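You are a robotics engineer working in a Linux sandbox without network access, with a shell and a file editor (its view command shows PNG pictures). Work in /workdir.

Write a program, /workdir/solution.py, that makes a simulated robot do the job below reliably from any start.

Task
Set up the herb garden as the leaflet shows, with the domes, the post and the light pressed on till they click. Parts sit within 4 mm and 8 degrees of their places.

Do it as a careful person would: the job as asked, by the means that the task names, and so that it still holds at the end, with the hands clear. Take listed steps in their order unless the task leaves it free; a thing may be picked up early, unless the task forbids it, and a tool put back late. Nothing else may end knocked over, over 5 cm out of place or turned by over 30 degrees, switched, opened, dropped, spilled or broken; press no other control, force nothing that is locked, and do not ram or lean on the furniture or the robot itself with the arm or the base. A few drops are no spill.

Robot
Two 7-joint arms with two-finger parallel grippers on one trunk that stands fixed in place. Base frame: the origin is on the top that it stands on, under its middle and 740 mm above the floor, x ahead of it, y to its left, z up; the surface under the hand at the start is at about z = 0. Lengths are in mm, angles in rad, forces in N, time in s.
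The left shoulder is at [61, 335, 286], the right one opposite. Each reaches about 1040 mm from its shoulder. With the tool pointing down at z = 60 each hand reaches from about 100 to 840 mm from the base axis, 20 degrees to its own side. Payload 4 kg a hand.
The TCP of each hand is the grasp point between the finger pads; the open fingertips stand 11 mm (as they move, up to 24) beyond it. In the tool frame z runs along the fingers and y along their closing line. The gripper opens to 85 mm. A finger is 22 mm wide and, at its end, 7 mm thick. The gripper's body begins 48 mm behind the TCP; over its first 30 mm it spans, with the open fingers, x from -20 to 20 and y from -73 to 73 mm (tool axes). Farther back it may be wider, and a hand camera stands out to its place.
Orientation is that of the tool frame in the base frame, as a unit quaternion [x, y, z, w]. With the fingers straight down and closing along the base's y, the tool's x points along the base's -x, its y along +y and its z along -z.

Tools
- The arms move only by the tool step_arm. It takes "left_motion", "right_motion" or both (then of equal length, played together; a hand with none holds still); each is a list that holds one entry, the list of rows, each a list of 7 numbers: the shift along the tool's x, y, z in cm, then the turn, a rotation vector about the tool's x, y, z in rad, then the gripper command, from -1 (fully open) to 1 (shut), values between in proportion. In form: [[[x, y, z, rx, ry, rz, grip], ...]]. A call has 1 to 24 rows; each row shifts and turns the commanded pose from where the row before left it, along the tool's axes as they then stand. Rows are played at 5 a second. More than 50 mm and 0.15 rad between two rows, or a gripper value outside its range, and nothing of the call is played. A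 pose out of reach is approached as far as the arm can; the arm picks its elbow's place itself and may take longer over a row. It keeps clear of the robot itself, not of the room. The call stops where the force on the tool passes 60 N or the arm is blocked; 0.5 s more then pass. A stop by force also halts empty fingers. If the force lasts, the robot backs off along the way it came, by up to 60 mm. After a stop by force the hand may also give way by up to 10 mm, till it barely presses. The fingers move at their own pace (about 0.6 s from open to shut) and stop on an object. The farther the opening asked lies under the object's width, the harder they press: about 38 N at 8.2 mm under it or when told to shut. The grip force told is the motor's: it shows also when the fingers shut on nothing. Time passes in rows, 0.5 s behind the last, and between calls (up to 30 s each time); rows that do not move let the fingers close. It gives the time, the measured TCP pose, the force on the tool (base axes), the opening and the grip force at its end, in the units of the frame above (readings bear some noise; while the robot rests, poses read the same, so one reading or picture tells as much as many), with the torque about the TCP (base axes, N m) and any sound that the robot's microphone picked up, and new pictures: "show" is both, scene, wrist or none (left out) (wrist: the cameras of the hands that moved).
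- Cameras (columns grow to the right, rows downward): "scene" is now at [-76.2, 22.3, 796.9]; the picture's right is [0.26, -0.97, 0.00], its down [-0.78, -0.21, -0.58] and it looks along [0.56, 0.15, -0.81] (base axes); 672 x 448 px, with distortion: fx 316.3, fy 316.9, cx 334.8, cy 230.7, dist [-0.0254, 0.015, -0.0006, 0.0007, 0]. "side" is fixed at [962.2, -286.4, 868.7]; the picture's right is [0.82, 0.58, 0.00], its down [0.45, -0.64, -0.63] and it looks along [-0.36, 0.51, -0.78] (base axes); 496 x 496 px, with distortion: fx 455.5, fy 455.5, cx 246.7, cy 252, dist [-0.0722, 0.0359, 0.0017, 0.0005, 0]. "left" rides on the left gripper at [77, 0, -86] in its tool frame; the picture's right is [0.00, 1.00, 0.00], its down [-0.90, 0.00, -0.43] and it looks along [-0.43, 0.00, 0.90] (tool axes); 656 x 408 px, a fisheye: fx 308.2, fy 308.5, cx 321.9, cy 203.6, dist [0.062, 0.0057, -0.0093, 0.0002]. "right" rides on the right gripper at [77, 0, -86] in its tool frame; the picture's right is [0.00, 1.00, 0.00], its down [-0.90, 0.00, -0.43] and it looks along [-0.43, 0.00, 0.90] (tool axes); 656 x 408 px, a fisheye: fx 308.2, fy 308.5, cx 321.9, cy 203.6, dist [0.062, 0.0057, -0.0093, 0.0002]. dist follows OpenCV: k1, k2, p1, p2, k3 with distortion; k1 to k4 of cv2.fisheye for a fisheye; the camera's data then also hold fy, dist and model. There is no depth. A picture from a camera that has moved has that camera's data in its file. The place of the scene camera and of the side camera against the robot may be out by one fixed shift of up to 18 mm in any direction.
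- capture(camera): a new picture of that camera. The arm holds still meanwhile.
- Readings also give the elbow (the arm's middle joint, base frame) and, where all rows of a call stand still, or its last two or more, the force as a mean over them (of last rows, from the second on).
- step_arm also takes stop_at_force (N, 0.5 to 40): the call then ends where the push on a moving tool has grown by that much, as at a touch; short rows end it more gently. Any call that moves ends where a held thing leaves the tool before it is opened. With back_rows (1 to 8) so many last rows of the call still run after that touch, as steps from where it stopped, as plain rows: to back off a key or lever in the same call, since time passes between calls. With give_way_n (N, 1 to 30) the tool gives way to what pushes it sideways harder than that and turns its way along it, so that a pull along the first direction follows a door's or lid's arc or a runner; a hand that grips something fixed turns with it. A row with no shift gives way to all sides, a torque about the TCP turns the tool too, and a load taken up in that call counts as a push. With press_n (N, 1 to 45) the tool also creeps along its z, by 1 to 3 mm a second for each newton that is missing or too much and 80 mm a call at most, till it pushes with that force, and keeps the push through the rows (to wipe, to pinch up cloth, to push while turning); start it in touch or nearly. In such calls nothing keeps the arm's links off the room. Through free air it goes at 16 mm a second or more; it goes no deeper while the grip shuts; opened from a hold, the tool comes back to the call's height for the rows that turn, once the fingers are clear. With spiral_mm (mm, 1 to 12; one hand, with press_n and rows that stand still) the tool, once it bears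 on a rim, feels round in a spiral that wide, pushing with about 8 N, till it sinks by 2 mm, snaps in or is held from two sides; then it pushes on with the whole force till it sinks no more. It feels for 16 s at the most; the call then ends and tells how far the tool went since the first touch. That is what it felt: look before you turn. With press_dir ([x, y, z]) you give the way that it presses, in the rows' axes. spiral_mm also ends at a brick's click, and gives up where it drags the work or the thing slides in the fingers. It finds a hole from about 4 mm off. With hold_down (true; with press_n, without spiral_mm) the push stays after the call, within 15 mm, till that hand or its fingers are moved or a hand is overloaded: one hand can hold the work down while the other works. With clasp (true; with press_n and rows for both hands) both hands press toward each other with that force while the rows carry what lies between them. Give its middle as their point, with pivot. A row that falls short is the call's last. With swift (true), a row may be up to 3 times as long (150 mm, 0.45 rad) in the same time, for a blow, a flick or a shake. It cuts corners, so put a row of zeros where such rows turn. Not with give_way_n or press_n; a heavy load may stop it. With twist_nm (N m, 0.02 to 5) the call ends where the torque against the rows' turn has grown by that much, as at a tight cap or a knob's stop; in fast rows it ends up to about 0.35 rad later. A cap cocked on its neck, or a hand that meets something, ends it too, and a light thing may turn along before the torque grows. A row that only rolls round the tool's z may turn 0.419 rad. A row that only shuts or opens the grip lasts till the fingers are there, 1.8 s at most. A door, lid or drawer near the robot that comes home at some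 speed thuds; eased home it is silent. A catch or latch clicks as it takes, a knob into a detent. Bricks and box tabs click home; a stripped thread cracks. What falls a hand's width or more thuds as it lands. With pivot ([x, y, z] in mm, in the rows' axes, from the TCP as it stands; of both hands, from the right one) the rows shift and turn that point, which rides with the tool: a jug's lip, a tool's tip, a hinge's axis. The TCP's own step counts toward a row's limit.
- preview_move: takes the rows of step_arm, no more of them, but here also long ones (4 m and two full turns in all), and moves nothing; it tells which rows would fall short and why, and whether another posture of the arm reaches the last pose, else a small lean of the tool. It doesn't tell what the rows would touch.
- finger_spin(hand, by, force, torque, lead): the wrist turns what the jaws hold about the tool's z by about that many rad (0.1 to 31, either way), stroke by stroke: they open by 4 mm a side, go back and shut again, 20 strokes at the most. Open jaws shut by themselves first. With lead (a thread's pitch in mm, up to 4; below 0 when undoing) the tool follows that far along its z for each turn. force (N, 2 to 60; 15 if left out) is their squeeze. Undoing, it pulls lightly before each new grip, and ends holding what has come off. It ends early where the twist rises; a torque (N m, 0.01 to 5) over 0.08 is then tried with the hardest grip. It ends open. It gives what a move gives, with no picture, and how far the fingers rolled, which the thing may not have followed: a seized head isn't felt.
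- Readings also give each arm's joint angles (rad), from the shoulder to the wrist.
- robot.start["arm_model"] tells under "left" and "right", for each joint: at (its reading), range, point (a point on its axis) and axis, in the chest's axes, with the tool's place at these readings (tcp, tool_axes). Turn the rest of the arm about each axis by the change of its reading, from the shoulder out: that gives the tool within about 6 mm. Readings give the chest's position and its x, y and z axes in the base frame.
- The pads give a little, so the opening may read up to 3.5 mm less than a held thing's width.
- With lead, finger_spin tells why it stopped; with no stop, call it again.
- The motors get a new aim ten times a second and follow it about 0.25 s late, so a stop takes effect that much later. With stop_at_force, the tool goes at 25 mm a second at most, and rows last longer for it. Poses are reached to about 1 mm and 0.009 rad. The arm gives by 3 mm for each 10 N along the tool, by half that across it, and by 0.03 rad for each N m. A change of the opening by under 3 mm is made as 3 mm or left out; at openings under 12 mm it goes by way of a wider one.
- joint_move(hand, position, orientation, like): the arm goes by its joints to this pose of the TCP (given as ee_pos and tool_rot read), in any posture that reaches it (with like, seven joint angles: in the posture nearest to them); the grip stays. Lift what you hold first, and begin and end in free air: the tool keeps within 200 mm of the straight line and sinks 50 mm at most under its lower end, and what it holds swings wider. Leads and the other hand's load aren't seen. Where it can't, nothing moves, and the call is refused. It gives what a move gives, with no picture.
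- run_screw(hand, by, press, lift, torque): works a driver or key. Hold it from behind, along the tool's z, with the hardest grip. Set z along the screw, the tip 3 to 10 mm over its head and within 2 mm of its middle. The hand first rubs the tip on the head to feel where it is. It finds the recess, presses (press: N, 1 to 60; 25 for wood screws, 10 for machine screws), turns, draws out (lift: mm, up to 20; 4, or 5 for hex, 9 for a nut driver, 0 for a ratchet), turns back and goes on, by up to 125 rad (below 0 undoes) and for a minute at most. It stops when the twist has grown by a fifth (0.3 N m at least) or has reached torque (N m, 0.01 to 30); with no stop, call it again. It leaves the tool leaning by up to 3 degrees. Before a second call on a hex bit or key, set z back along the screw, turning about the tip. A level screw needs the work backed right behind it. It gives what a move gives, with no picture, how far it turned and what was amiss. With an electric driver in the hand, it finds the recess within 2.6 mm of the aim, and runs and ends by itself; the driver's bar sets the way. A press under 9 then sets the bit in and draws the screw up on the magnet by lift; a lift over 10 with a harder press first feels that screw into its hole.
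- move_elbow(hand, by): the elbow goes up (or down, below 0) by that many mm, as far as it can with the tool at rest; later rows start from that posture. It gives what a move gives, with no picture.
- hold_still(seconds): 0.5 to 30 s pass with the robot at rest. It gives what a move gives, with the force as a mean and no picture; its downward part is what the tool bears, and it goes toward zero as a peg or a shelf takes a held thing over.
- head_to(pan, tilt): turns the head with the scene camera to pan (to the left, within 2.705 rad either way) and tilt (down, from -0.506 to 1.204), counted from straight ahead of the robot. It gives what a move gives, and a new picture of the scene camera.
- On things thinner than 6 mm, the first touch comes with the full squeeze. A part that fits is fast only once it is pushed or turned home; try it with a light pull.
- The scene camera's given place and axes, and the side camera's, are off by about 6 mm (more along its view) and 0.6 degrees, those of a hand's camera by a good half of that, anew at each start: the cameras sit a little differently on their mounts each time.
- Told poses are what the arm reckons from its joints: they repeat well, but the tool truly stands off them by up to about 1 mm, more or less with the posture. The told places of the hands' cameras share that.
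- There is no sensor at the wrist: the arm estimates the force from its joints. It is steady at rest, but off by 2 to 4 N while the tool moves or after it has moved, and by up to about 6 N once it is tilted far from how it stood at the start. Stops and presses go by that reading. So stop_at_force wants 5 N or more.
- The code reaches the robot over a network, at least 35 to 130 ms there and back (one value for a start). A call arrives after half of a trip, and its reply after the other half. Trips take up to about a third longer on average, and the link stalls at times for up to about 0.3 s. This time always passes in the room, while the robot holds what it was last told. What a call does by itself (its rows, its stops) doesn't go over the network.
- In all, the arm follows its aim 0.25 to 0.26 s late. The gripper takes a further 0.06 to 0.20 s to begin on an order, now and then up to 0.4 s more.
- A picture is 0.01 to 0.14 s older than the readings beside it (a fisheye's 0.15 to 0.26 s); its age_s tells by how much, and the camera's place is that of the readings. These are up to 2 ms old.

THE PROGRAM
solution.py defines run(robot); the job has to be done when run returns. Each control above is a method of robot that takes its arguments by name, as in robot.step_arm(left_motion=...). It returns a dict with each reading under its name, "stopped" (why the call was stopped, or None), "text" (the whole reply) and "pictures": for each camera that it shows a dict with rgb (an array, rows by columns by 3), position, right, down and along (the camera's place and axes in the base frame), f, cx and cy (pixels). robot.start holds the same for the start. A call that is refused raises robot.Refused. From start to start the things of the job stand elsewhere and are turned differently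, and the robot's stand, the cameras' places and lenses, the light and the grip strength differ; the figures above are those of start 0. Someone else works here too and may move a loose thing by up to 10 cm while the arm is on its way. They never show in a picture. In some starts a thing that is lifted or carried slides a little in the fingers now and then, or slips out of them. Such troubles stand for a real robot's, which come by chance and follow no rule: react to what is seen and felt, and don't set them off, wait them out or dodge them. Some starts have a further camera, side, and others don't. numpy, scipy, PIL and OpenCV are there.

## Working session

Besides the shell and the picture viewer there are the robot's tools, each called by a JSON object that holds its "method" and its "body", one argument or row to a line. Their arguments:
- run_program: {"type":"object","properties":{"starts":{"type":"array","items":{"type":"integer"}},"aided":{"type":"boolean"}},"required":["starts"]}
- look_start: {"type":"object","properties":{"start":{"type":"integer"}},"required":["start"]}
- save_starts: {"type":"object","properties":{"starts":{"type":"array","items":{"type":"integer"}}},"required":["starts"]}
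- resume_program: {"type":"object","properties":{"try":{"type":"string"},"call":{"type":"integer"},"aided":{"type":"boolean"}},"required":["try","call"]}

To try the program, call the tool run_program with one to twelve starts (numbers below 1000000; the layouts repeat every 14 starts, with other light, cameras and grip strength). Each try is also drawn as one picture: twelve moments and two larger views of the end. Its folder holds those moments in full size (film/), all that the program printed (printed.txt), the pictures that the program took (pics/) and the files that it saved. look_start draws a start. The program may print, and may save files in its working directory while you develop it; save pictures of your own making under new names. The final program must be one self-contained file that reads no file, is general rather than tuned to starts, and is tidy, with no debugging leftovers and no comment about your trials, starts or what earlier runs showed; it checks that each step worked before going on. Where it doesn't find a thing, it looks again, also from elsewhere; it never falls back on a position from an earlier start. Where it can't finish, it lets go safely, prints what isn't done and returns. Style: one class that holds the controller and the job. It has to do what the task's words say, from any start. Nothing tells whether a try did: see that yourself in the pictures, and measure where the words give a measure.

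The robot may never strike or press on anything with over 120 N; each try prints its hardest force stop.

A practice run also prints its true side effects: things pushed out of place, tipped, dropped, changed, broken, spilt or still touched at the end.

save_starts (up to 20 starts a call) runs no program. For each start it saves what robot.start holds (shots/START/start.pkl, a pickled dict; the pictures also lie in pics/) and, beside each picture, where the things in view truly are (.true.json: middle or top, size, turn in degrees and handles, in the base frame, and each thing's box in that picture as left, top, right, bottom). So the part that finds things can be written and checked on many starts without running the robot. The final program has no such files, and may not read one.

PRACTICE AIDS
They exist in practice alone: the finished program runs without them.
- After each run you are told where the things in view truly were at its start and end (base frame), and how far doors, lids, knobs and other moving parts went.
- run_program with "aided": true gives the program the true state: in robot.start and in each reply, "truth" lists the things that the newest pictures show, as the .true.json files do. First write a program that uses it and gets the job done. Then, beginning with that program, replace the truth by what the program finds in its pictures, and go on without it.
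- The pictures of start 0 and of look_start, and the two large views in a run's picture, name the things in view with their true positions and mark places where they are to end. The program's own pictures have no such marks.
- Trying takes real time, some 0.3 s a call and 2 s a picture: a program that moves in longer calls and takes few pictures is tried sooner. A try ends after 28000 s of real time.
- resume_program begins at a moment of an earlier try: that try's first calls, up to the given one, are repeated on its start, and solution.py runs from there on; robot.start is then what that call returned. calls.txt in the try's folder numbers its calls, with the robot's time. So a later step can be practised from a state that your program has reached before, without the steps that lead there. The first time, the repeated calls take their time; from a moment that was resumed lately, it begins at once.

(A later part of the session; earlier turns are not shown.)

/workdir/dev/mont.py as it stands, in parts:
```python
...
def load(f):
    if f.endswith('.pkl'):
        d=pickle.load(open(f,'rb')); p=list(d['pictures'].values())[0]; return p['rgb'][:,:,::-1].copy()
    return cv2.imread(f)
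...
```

```bash
cd /workdir && cat dev/meas.py dev/ba2.py dev/mont.py && cat solution.py | tail -40
```

```text
import numpy as np, cv2, pickle, glob
from scipy.spatial.transform import Rotation as Rot
from scipy.ndimage import map_coordinates, gaussian_filter1d
from scipy.optimize import least_squares
def load(f):
    d=pickle.load(open(f,'rb')); return list(d['pictures'].values())[0]
def campose(p,m):
    C=np.column_stack([p['right'],p['down'],p['along']]); u,_,vt=np.linalg.svd(C); C=u@vt
    return p['position']+C@m[:3], C@Rot.from_rotvec(m[3:6]).as_matrix()
def proj(p,m,P):
    o,C=campose(p,m); X=(P-o)@C; r=np.hypot(X[...,0],X[...,1]); th=np.arctan2(r,X[...,2]); k=p['dist']; t2=th*th
    td=th*(1+t2*(k[0]+t2*(k[1]+t2*(k[2]+t2*k[3]))))/np.maximum(r,1e-9)
    return np.stack([p['cx']+p['f']*td*X[...,0],p['cy']+p['fy']*td*X[...,1]],-1)
def ortho(p,m,o,ax,ay,nx,ny,s):
    """image of the plane through o spanned by ax (right), ay (down); s mm/px"""
    u,v=np.meshgrid((np.arange(nx)-nx/2)*s,(np.arange(ny)-ny/2)*s)
    P=np.array(o,float)+u[...,None]*np.array(ax,float)+v[...,None]*np.array(ay,float); uv=proj(p,m,P).astype(np.float32)
    im=cv2.remap(p['rgb'][:,:,::-1].copy(),uv[...,0],uv[...,1],cv2.INTER_CUBIC)
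    return (255*(im/255.)**0.7).astype(np.uint8)
def grid(im,s,step=10):
    im=im.copy(); ny,nx=im.shape[:2]
    for k in range(-40,41):
        x=int(round(nx/2+k*step/s)); y=int(round(ny/2+k*step/s))
        if 0<=x<nx: cv2.line(im,(x,0),(x,6),(0,255,255)); cv2.putText(im,str(k*step),(x-8,18),0,.33,(0,255,255))
        if 0<=y<ny: cv2.line(im,(0,y),(6,y),(0,255,255)); cv2.putText(im,str(k*step),(8,y+4),0,.33,(0,255,255))
        for j in range(-40,41):
            y=int(round(ny/2+j*step/s))
            if 0<=x<nx and 0<=y<ny: cv2.circle(im,(x,y),1,(0,0,255),-1)
    return im
def rrect(l,w,r,n=30,na=8):
    out=[]
    for k,(sx,sy) in enumerate([(1,1),(-1,1),(-1,-1),(1,-1)]):
        a=np.pi/2*(k+np.linspace(0,1,na)); c=np.array([sx*(l/2-r),sy*(w/2-r)]); arc=c+r*np.c_[np.cos(a),np.sin(a)]
        out.append(arc)
    res=[]
    for k in range(4):
        res+= [out[k], np.linspace(out[k][-1],out[(k+1)%4][0],n+2)[1:-1]]
    return np.vstack(res)
def circ(r,n=40):
    a=np.linspace(0,2*np.pi,n,endpoint=False); return r*np.c_[np.cos(a),np.sin(a)]
def poly(pts,n=8):
    pts=np.array(pts,float); return np.vstack([np.linspace(pts[i],pts[(i+1)%len(pts)],n+2)[1:-1] for i in range(len(pts))])
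def place(xy,x,y,yaw,z):
    c,s=np.cos(np.radians(yaw)),np.sin(np.radians(yaw)); return np.c_[xy@np.array([[c,s],[-s,c]])+[x,y],np.full(len(xy),z)]
def fingermask(uv):
    u,v=uv.T; return (v>245)&((u<235)|(u>415))|(v>385)
def find(p,uv,n,L):
    t=np.arange(-L-2,L+2.01,.5); S=uv[:,None]+t[None,:,None]*n[:,None]
    im=np.log(p['rgb'].astype(float)+12) if False else p['rgb'].astype(float)
    pr=np.stack([map_coordinates(im[...,c],[S[...,1],S[...,0]],order=1,mode='nearest') for c in range(3)],-1)
    g=np.linalg.norm(gaussian_filter1d(pr,1.5,axis=1,order=1),axis=-1); g[:,:4]=0; g[:,-4:]=0
    i=np.argmax(g*np.exp(-.5*(t/L)**2),1); k=np.arange(len(i)); i=np.clip(i,1,len(t)-2)
    a,b,c=g[k,i-1],g[k,i],g[k,i+1]; d=np.clip(.5*(a-c)/np.minimum(a-2*b+c,-1e-6),-1,1)
    return t[i]+.5*d,b
def fit(pics,curves,P0,fixed=(),Ls=(10,6,3,2,2),verbose=True):
    """curves(P,i)-> list of closed 3d curves seen in picture i"""
    P=dict(P0); keys=[k for k in P if k not in fixed]
    M=lambda P:np.array([P[k] for k in('mx','my','mz')]+[np.radians(P[k]) for k in('ra','rb','rc')])
    for L in Ls:
        obs=[]
        for i,p in pics.items():
            for j,c in enumerate(curves(P,i)):
                c,ok0=c if isinstance(c,tuple) else (c,True)
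                uv=proj(p,M(P),c); t=np.roll(uv,-1,0)-np.roll(uv,1,0); n=np.c_[t[:,1],-t[:,0]]/np.linalg.norm(t,axis=1)[:,None]
                d,g=find(p,uv,n,L); ok=ok0&(g>1.0)&(uv[:,0]>15)&(uv[:,0]<640)&(uv[:,1]>6)&~fingermask(uv)
                obs.append((i,j,ok,(uv+d[:,None]*n)[ok],n[ok]))
        def res(x):
            Q=dict(P); Q.update(zip(keys,x)); cs={i:curves(Q,i) for i in pics}
            g=lambda c:c[0] if isinstance(c,tuple) else c
            return np.concatenate([((proj(pics[i],M(Q),g(cs[i][j])[ok])-e)*n).sum(1) for i,j,ok,e,n in obs])
        r=least_squares(res,[P[k] for k in keys],loss='cauchy',f_scale=max(.3,L/6),x_scale='jac',max_nfev=15); P.update(zip(keys,r.x))
    if verbose:
        print({k:round(float(P[k]),2) for k in keys}); k=0; out={}
        for i,j,ok,e,n in obs:
            f=r.fun[k:k+ok.sum()]; k+=ok.sum(); out.setdefault(i,[]).append(round(float(np.median(np.abs(f))),2) if len(f) else None)
        print(out)
    return P,M(P)
from meas import *
import sys
exec(open('base.py').read())
D=sys.argv[1]
recs=[pickle.load(open(f,'rb')) for f in sorted(glob.glob(D+'/k*.pkl'))]; pics=[r['pictures']['left'] for r in recs]; N=len(pics)
st=pickle.load(open('/workdir/shots/3/start.pkl','rb')); arm=Arm(st,'left')
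def cr(p,uv):
    xy=(uv-[p['cx'],p['cy']])/[p['f'],p['fy']]; td=np.linalg.norm(xy,axis=1); k=p['dist']; th=td.copy()
    for _ in range(10): t2=th*th; th=td/(1+t2*(k[0]+t2*(k[1]+t2*(k[2]+t2*k[3]))))
    return np.c_[xy/td[:,None]*np.sin(th)[:,None],np.cos(th)]
sift=cv2.SIFT_create(contrastThreshold=0.012,enable_precise_upscale=True); F=[]
for p in pics:
    g=cv2.cvtColor(p['rgb'],cv2.COLOR_RGB2GRAY); k,d=sift.detectAndCompute(g,None); uv=np.array([x.pt for x in k]); ok=~fingermask(uv)&(np.array([x.size for x in k])<8); F.append((cr(p,uv[ok]),d[ok]))
bf=cv2.BFMatcher(); par={}
def root(a):
    while par.setdefault(a,a)!=a: a=par[a]
    return a
cams=[campose(p,np.zeros(6)) for p in pics]
for i in range(N):
    for j in range(i):
        ms=[a for a,b in bf.knnMatch(F[i][1],F[j][1],k=2) if a.distance<.65*b.distance]
        if len(ms)<5 or np.linalg.norm(cams[i][0]-cams[j][0])<20: continue
        a=np.array([x.queryIdx for x in ms]); b=np.array([x.trainIdx for x in ms]); r1=F[i][0][a]@cams[i][1].T; r2=F[j][0][b]@cams[j][1].T; t=unit(cams[i][0]-cams[j][0])
        n1=np.cross(t,r1); e=308*(n1*r2).sum(1)/np.linalg.norm(n1,axis=1)
        for x,y in zip(a[abs(e)<12],b[abs(e)<12]): par[root((i,x))]=root((j,y))
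tr={}
for a in list(par): tr.setdefault(root(a),[]).append(a)
tr=[t for t in tr.values() if len(t)>=3 and len({i for i,_ in t})==len(t)]
V=np.array([i for t in tr for i,_ in t]); Tn=np.array([k for k,t in enumerate(tr) for _ in t]); Rr=np.array([F[i][0][x] for t in tr for i,x in t]); print(len(tr),len(V))
W=np.ones(len(V))
def resid(O,C,out=False):
    r=np.einsum('nij,nj->ni',C[V],Rr); Pm=(np.eye(3)-r[:,:,None]*r[:,None,:]); A=np.zeros((len(tr),3,3)); b=np.zeros((len(tr),3))
    np.add.at(A,Tn,Pm*W[:,None,None]); np.add.at(b,Tn,np.einsum('nij,nj->ni',Pm,O[V])*W[:,None]); X=np.linalg.solve(A+1e-9*np.eye(3),b[...,None])[...,0]
    d=X[Tn]-O[V]; d/=np.linalg.norm(d,axis=1)[:,None]; e=308*np.cross(d,r)
    return (e,X) if out else e
S=np.array([1,1,1,np.pi/180,np.pi/180,np.pi/180])
JA=[arm.fk(np.array(r['q']))[2:] for r in recs]
def model(x,kind):
    O=[];C=[]
    for i,p in enumerate(pics):
        o,c=campose(p,x[:6]*S)
        if kind=='joint':
            P,A=JA[i]; w=A*np.radians(x[6:13])[:,None]; o=o+np.cross(w,o-P).sum(0); c=Rot.from_rotvec(w.sum(0)).as_matrix()@c
        if kind=='free':
            d=x[6+6*i:12+6*i]; o=o+d[:3]; c=Rot.from_rotvec(np.radians(d[3:])).as_matrix()@c
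        O.append(o);C.append(c)
    return np.array(O),np.array(C)
x6=np.zeros(6)
for kind,pr in(('mount',np.zeros(0)),('joint',np.ones(7)*10),('free',np.tile([2,2,2,20,20,20],N))):
    x=np.r_[x6,np.zeros(len(pr))]
    for it in range(4 if kind!='free' else 2):
        f=lambda x:np.r_[(resid(*model(x,kind))*np.sqrt(W)[:,None]).ravel(),x[6:]*pr]
        for _ in range(2):
            f0=f(x); J=np.stack([(f(x+1e-3*np.eye(len(x))[k])-f0)/1e-3 for k in range(len(x))],1); x=x-np.linalg.solve(J.T@J,J.T@f0)
        e=np.linalg.norm(resid(*model(x,kind)),axis=1); s=max(.3,1.5*np.median(e)); W=1/(1+(e/s)**2)**2+1e-4
    x6=x[:6]; e,X=resid(*model(x,kind),True); e=np.linalg.norm(e,axis=1)
    print(kind,np.round(x[:13 if kind=='joint' else 6],2),'med',np.median(e).round(3),[round(float(np.median(e[V==i])),2) for i in range(N)])
    z=X[:,2]; print('  floor z',np.median(z[z<-600]).round(1))
    if kind=='free': print(np.round(x[6:].reshape(N,6),2))
    if kind=='mount': np.save('mount3.npy',x6*S)
import sys,cv2,numpy as np,pickle
def load(f):
    if f.endswith('.pkl'):
        d=pickle.load(open(f,'rb')); p=list(d['pictures'].values())[0]; return p['rgb'][:,:,::-1].copy()
    return cv2.imread(f)
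if __name__=='__main__':
    out,cols,scale=sys.argv[1],int(sys.argv[2]),float(sys.argv[3]); fs=sys.argv[4:]
    ims=[]
    for f in fs:
        im=load(f); im=(255*(im/255.)**0.7).astype(np.uint8)
        im=cv2.resize(im,None,fx=scale,fy=scale,interpolation=cv2.INTER_CUBIC if scale>1 else cv2.INTER_AREA); cv2.putText(im,f.split('/')[-1],(5,15),0,.5,(0,255,255),1); ims.append(im)
    H=max(i.shape[0] for i in ims); W=max(i.shape[1] for i in ims)
    ims=[np.pad(i,((0,H-i.shape[0]),(0,W-i.shape[1]),(0,0))) for i in ims]
    while len(ims)%cols: ims.append(np.zeros_like(ims[0]))
    cv2.imwrite(out,np.vstack([np.hstack(ims[i:i+cols]) for i in range(0,len(ims),cols)]))
class Mv(Ex):
    def __init__(s,robot):
        super().__init__(robot); s.arm=Arm(robot.start,'left'); s.cmd=list(s.pose('left')); s.w=85
    def play(s,poses,step=45,**kw):
        rows=[]
        for P,Q in poses:
            rows+=s.rows(s.cmd[0],s.cmd[1],np.array(P,float),Q,G(s.w),step=step,astep=.148); s.cmd=[np.array(P,float),Q]
        for i in range(0,len(rows),24):
            s.last=s.r.step_arm(left_motion=[rows[i:i+24]],**kw)
            if s.last['stopped']: break
        s.rep('left',*s.cmd)
        extra=[l for l in s.last['text'].split('\n') if not l.startswith(('left','right','chest','head','time'))]
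        if extra: print('   >>',extra)
        if s.last['stopped'] or 'press_n' in kw: s.cmd=list(s.pose('left'))
    def go(s,p,R,seed=None):
        p=np.array(p,float); q0=np.array(s.last['left_joint angles'])
        yaw=np.arctan2(R[0,1],-R[1,1])
        qg,err=s.arm.ik(p,R,seed or [0.3,0.4,0,1.4,0,1.3,-yaw])
        if err>1: print('IK',err,qg)
        n=int(np.ceil(np.abs(qg-q0).max()/0.085))+1
        s.play([s.arm.fk(q0+(qg-q0)*k/n)[:2] for k in range(1,n)]+[(p,R)])
    def line(s,p,R=None,step=45,**kw): s.play([(p,s.cmd[1] if R is None else R)],step,**kw)
    def jaw(s,w): s.w=w; s.play([s.cmd]*2)
    def shot(s,name,cam='left'):
        time.sleep(.5); r=s.r.capture(camera=cam); r['pose']=s.pose('left'); r['w']=s.last['left_gripper_width']; pickle.dump(r,open(f'{name}.pkl','wb')); return r
    def tr(s,name,near,r=None):
        r=r or s.r.capture(camera='side')
        c=[t for t in r['truth'] if name in t['name']]
        t=min(c,key=lambda t:np.linalg.norm(np.array(t['centre'][:2])-near[:2])); print('   truth',t['name'],t['centre'],t['yaw'],t['tilt'],t['foot_top_z']); return t
    def pick(s,p,R,w0,w1):
        p=np.array(p,float); s.w=w0; s.go([p[0],p[1],180],R); s.line(p+[0,0,25]); s.line(p,step=12); s.jaw(w1); s.line([p[0],p[1],180],step=30)
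def run(robot):
    e=Mv(robot)
    p=e.pose('right')[0]; e.move('right',[p[0],p[1],430]); e.move('right',[450,-260,430])
    pickle.dump(robot.start,open('start.pkl','wb'))
    V=[(340,250,240,270,0),(270,170,210,180,0),(400,300,220,180,10),(330,170,230,100,0),(540,200,260,140,0),(640,220,250,180,15),(780,220,230,180,30),(880,200,190,180,50)]
    for i,(x,y,z,yaw,t) in enumerate(V):
        R=down(yaw); R=tilt(R,R[:,1],-t) if t else R
        e.go([x,y,z],R); e.shot(f's{i}')
    print('\n'*1500)
```

View /workdir/start0/pics/000_scene.png

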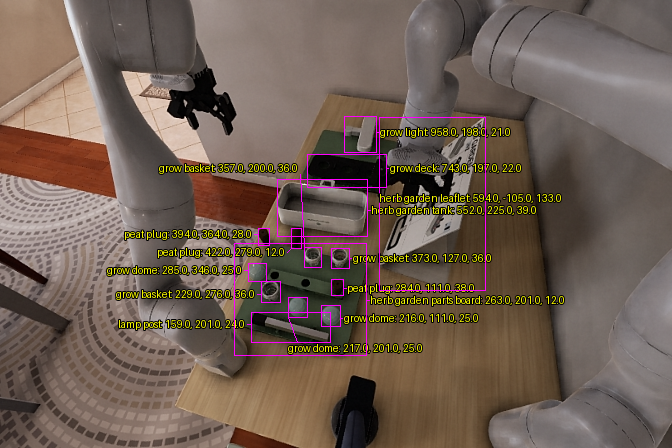

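```bash
cd /workdir && python3 dev/mont.py v/a.png 3 0.9 runs/008_start14/s[0-5].pkl && python3 dev/mont.py v/b.png 3 0.9 runs/008_start17/s[0-5].pkl && python3 - <<'E'
import pickle,numpy as np
for s in range(14):
    d=pickle.load(open(f'shots/{s}/start.pkl','rb'))
    import json,glob
    T={}
    for f in glob.glob(f'shots/{s}/pics/*.true.json'):
        j=json.load(open(f))
        L=j if isinstance(j,list) else j.get('things',j)
        for t in L: T[(t['name'],tuple(np.round(t['centre'][:2])))]=t
    print('--',s, list(d['pictures']), d['left_ee_pos'], d['right_ee_pos'])
    print('  ',' | '.join(f"{t['name'].split()[-1][:4]} {int(t['centre'][0])},{int(t['centre'][1])},{int(t['centre'][2])} y{int(t['yaw'])} t{int(t['tilt'])}" for k,t in sorted(T.items()) if 'leaf' not in t['name']))
E
```

```text
-- 0 ['scene', 'right', 'left', 'side'] [491.7, 484.7, 327.5] [376.0, -7.9, 328.2]
   bask 229,276,36 y82 t0 | bask 357,200,36 y180 t0 | bask 373,127,36 y44 t0 | deck 743,197,22 y-91 t0 | dome 216,111,25 y180 t0 | dome 217,201,25 y180 t0 | dome 285,346,25 y97 t0 | ligh 958,198,21 y4 t5 | boar 263,201,12 y180 t0 | tank 552,225,39 y-87 t0 | post 159,201,24 y0 t90 | plug 284,111,38 y180 t0 | plug 394,364,28 y73 t0 | plug 422,279,12 y127 t82
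-- 1 ['scene', 'right', 'left', 'side'] [429.8, 394.6, 323.8] [457.3, -44.2, 265.0]
   bask 393,110,36 y179 t0 | bask 394,325,36 y-95 t0 | bask 406,214,36 y-74 t0 | deck 806,264,22 y-95 t0 | dome 253,114,25 y179 t0 | dome 255,204,25 y179 t0 | dome 303,362,22 y119 t20 | ligh 968,175,21 y82 t0 | boar 301,203,12 y179 t0 | tank 561,208,39 y103 t0 | post 197,205,24 y-1 t90 | plug 292,293,38 y104 t0 | plug 321,112,38 y179 t0 | plug 323,202,38 y179 t0
-- 2 ['scene', 'right', 'left', 'side'] [461.6, 406.2, 357.0] [374.6, 31.2, 279.2]
   bask 190,348,36 y127 t0 | bask 240,127,36 y-43 t0 | bask 348,121,36 y89 t0 | deck 824,213,22 y-92 t0 | dome 229,202,25 y-180 t0 | dome 271,348,25 y-176 t0 | dome 421,118,21 y-92 t16 | ligh 997,172,21 y100 t0 | boar 275,202,12 y180 t0 | tank 596,244,39 y61 t0 | post 171,202,24 y0 t90 | plug 236,268,38 y-84 t0 | plug 297,202,38 y180 t0 | plug 297,292,38 y180 t0
-- 3 ['scene', 'right', 'left', 'side'] [403.1, 422.1, 350.0] [375.2, 27.6, 269.4]
   bask 369,202,36 y-180 t0 | bask 378,325,36 y13 t0 | bask 441,99,19 y79 t74 | deck 809,170,22 y-90 t0 | dome 229,112,25 y-180 t0 | dome 229,202,25 y-180 t0 | dome 229,292,25 y-180 t0 | ligh 1029,162,20 y8 t5 | boar 275,202,12 y-180 t0 | tank 574,232,39 y1 t0 | post 171,202,24 y0 t90 | plug 164,60,38 y170 t0 | plug 224,363,28 y-168 t0 | plug 317,334,38 y8 t0
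-- 4 ['scene', 'right', 'left', 'side'] [498.5, 548.3, 297.1] [376.2, -0.9, 359.1]
   bask 235,127,36 y26 t0 | bask 402,104,36 y171 t0 | bask 459,189,20 y-75 t74 | deck 830,183,22 y-93 t0 | dome 189,46,23 y-32 t22 | dome 244,214,25 y33 t0 | dome 402,348,21 y-63 t17 | ligh 983,167,21 y-92 t0 | boar 281,195,12 y175 t0 | tank 577,220,39 y77 t0 | post 178,205,24 y-5 t90 | plug 201,345,38 y-169 t0 | plug 295,104,38 y175 t0 | plug 312,283,38 y175 t0
-- 5 ['scene', 'right', 'left', 'side'] [506.3, 521.5, 310.4] [376.0, -15.7, 352.4]
   bask 342,330,36 y-81 t0 | bask 356,197,36 y-177 t0 | bask 360,107,36 y-177 t0 | deck 733,196,22 y-94 t0 | dome 192,47,25 y4 t0 | dome 211,280,25 y-177 t0 | dome 238,204,25 y158 t0 | ligh 885,185,21 y-94 t0 | boar 262,193,12 y-177 t0 | tank 553,207,39 y-88 t0 | post 158,188,24 y3 t90 | plug 215,337,38 y103 t0 | plug 279,284,38 y-177 t0 | plug 288,104,38 y-177 t0
-- 6 ['scene', 'right', 'left', 'side'] [514.4, 521.1, 299.9] [375.9, -13.7, 290.1]
   bask 364,207,36 y178 t0 | bask 453,327,19 y38 t74 | bask 456,119,20 y-126 t74 | deck 791,199,22 y76 t0 | dome 222,122,25 y178 t0 | dome 225,212,25 y178 t0 | dome 275,368,22 y-148 t21 | ligh 990,143,21 y-74 t0 | boar 270,210,12 y178 t0 | tank 586,164,39 y-80 t0 | post 167,213,24 y-2 t90 | plug 212,332,38 y-5 t0 | plug 218,281,38 y135 t0 | plug 343,142,38 y-16 t0
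-- 7 ['scene', 'right', 'left', 'side'] [420.7, 486.1, 356.5] [375.6, 23.7, 304.8]
   bask 371,145,36 y170 t0 | bask 384,300,36 y100 t0 | bask 394,222,36 y141 t0 | deck 812,189,22 y-78 t0 | dome 145,59,20 y104 t15 | dome 194,365,23 y137 t22 | dome 235,176,25 y-77 t0 | ligh 1012,204,23 y132 t7 | boar 283,199,12 y175 t0 | tank 591,218,39 y99 t0 | post 180,209,24 y-5 t90 | plug 231,289,38 y-8 t0 | plug 305,197,38 y175 t0 | plug 316,362,28 y-108 t0
-- 8 ['scene', 'right', 'left', 'side'] [499.8, 479.0, 302.3] [376.0, 9.3, 278.3]
   bask 352,302,36 y71 t0 | bask 369,202,36 y-180 t0 | bask 394,104,36 y-120 t0 | deck 821,218,22 y-91 t0 | dome 229,112,25 y-180 t0 | dome 229,202,25 y-180 t0 | dome 248,329,25 y20 t0 | ligh 1027,222,21 y-165 t0 | boar 275,202,12 y-180 t0 | tank 558,177,39 y-83 t0 | post 171,202,24 y0 t90 | plug 187,364,28 y-5 t0 | plug 297,202,38 y-180 t0 | plug 327,120,38 y179 t0
-- 9 ['scene', 'right', 'left', 'side'] [500.8, 440.9, 266.1] [375.0, 31.9, 275.4]
   bask 325,310,36 y-65 t0 | bask 362,196,36 y-180 t0 | bask 363,106,36 y-180 t0 | deck 802,230,22 y-92 t0 | dome 213,359,21 y127 t17 | dome 222,195,25 y-180 t0 | dome 223,105,25 y-180 t0 | ligh 1013,240,21 y-99 t0 | boar 268,195,12 y-180 t0 | tank 571,224,39 y-55 t0 | post 164,194,24 y0 t90 | plug 155,59,38 y43 t0 | plug 230,282,38 y-177 t0 | plug 290,195,38 y-180 t0
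-- 10 ['scene', 'right', 'left', 'side'] [465.0, 591.8, 278.4] [374.0, 42.8, 313.3]
   bask 348,104,36 y178 t0 | bask 351,194,36 y178 t0 | bask 377,320,36 y-39 t0 | deck 753,180,22 y-76 t0 | dome 208,109,25 y178 t0 | dome 212,199,25 y178 t0 | dome 215,364,21 y-68 t16 | ligh 940,276,21 y-26 t0 | boar 258,198,12 y178 t0 | tank 526,233,39 y90 t0 | post 154,202,24 y-2 t90 | plug 276,107,38 y178 t0 | plug 276,316,38 y-166 t0 | plug 351,246,38 y-92 t0
-- 11 ['scene', 'right', 'left', 'side'] [512.8, 455.2, 258.6] [376.2, -19.4, 330.4]
   bask 300,376,19 y139 t74 | bask 393,139,36 y78 t0 | bask 396,220,36 y-14 t0 | deck 800,183,22 y86 t0 | dome 229,282,25 y-179 t0 | dome 234,102,25 y-179 t0 | dome 401,348,20 y24 t15 | ligh 1018,182,19 y-28 t6 | boar 277,193,12 y-179 t0 | tank 607,170,39 y87 t0 | post 173,190,24 y1 t90 | plug 158,323,38 y15 t0 | plug 221,174,38 y26 t0 | plug 302,103,38 y-179 t0
-- 12 ['scene', 'right', 'left', 'side'] [401.3, 366.9, 304.6] [456.9, -46.7, 272.1]
   bask 360,273,36 y73 t0 | bask 369,202,36 y-180 t0 | bask 393,109,36 y-13 t0 | deck 807,215,22 y-95 t0 | dome 160,44,21 y-162 t16 | dome 229,112,25 y-180 t0 | dome 248,349,25 y89 t0 | ligh 1024,210,21 y-168 t0 | boar 275,202,12 y-180 t0 | tank 575,172,39 y-180 t0 | post 171,202,24 y0 t90 | plug 297,112,38 y-180 t0 | plug 297,202,38 y-180 t0 | plug 435,376,12 y139 t82
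-- 13 ['scene', 'right', 'left', 'side'] [477.3, 465.1, 302.4] [374.3, 37.9, 270.4]
   bask 352,193,36 y-179 t0 | bask 354,103,36 y-179 t0 | bask 368,282,36 y36 t0 | deck 856,199,22 y-89 t0 | dome 154,355,21 y160 t16 | dome 192,34,23 y13 t23 | dome 220,158,25 y-50 t0 | ligh 1008,201,21 y-89 t0 | boar 258,191,12 y-179 t0 | tank 583,170,39 y75 t0 | post 154,190,24 y1 t90 | plug 238,241,38 y69 t0 | plug 272,320,38 y-168 t0 | plug 282,102,38 y-179 t0
```

View /workdir/v/a.png

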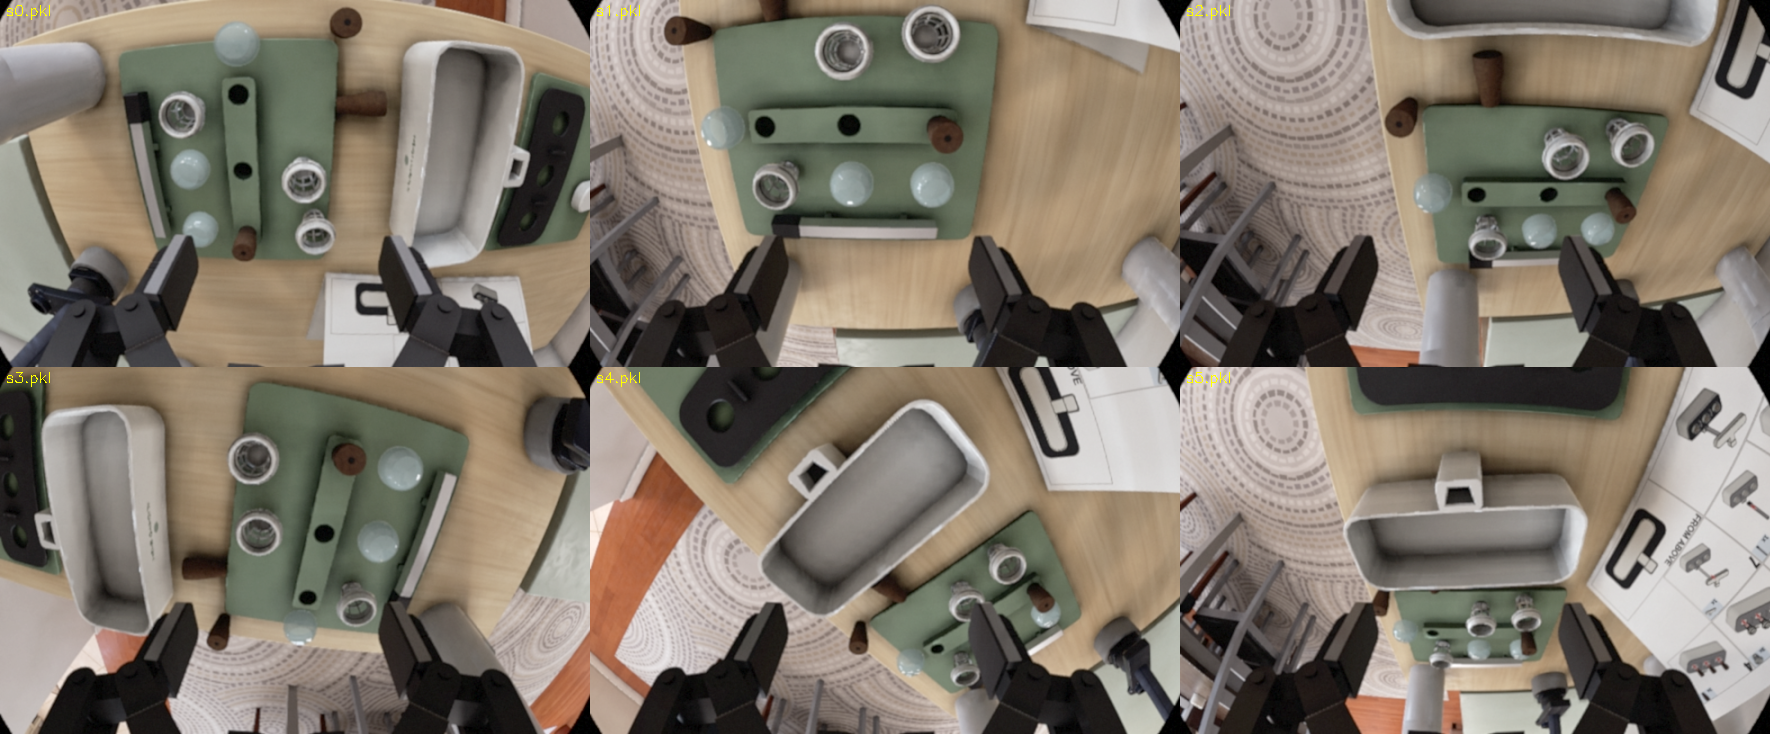

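View /workdir/v/b.png

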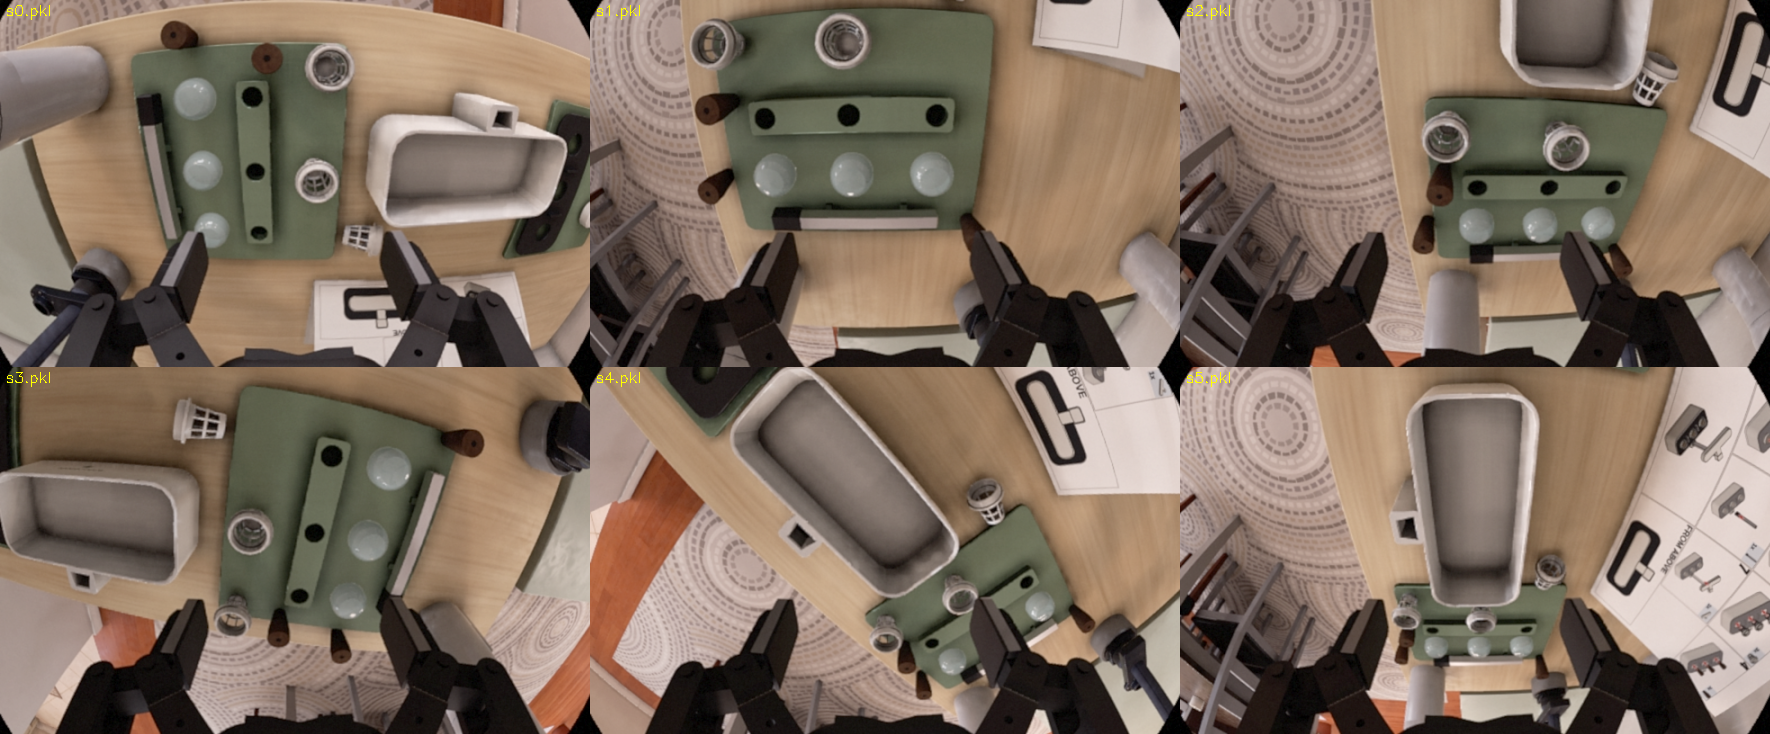

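```bash
cd /workdir && ls runs/007_start3 runs/003_start0 runs/004_start0 runs/005_start0 | tr '\n' ' '; python3 dev/mont.py v/a.png 4 0.7 runs/007_start3/{basket0,basket1,basket2,basket3,plug0,plug1,dome0,dome1,dome2,dome3,deck0,deck1,deck2,post0,light0}.pkl runs/005_start0/light_own.pkl;  python3 dev/mont.py v/b.png 2 1.3 runs/003_start0/leaf[01].pkl
```

```text
runs/003_start0: calls.txt film film.png leaf0.pkl leaf1.pkl leaf2.pkl pics printed.txt solution.py top0.pkl top1.pkl top2.pkl top3.pkl top4.pkl  runs/004_start0: c00.pkl c01.pkl c02.pkl c03.pkl c04.pkl c05.pkl c06.pkl c07.pkl c08.pkl c09.pkl c10.pkl c11.pkl c12.pkl c13.pkl c14.pkl calls.txt film film.png pics printed.txt solution.py  runs/005_start0: basket0.pkl basket0_L.pk basket_own.pkl calls.txt deck0.pkl deck0_L.pk deck1.pkl deck1_L.pk deck_own.pkl dome0.pkl dome0_L.pk dome1.pkl dome1_L.pk dome_own.pkl film film.png grip0.pkl grip0_L.pk grip1.pkl grip1_L.pk grip_own.pkl light0.pkl light0_L.pk light1.pkl light1_L.pk light2.pkl light2_L.pk light_own.pkl pics plug0.pkl plug0_L.pk plug_own.pkl post0.pkl post0_L.pk post1.pkl post1_L.pk post2.pkl post2_L.pk post_own.pkl printed.txt solution.py  runs/007_start3: basket0.pkl basket1.pkl basket2.pkl basket3.pkl calls.txt deck0.pkl deck1.pkl deck2.pkl dome0.pkl dome1.pkl dome2.pkl dome3.pkl film film.png light0.pkl pics plug0.pkl plug1.pkl post0.pkl printed.txt solution.py x.pkl 
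```

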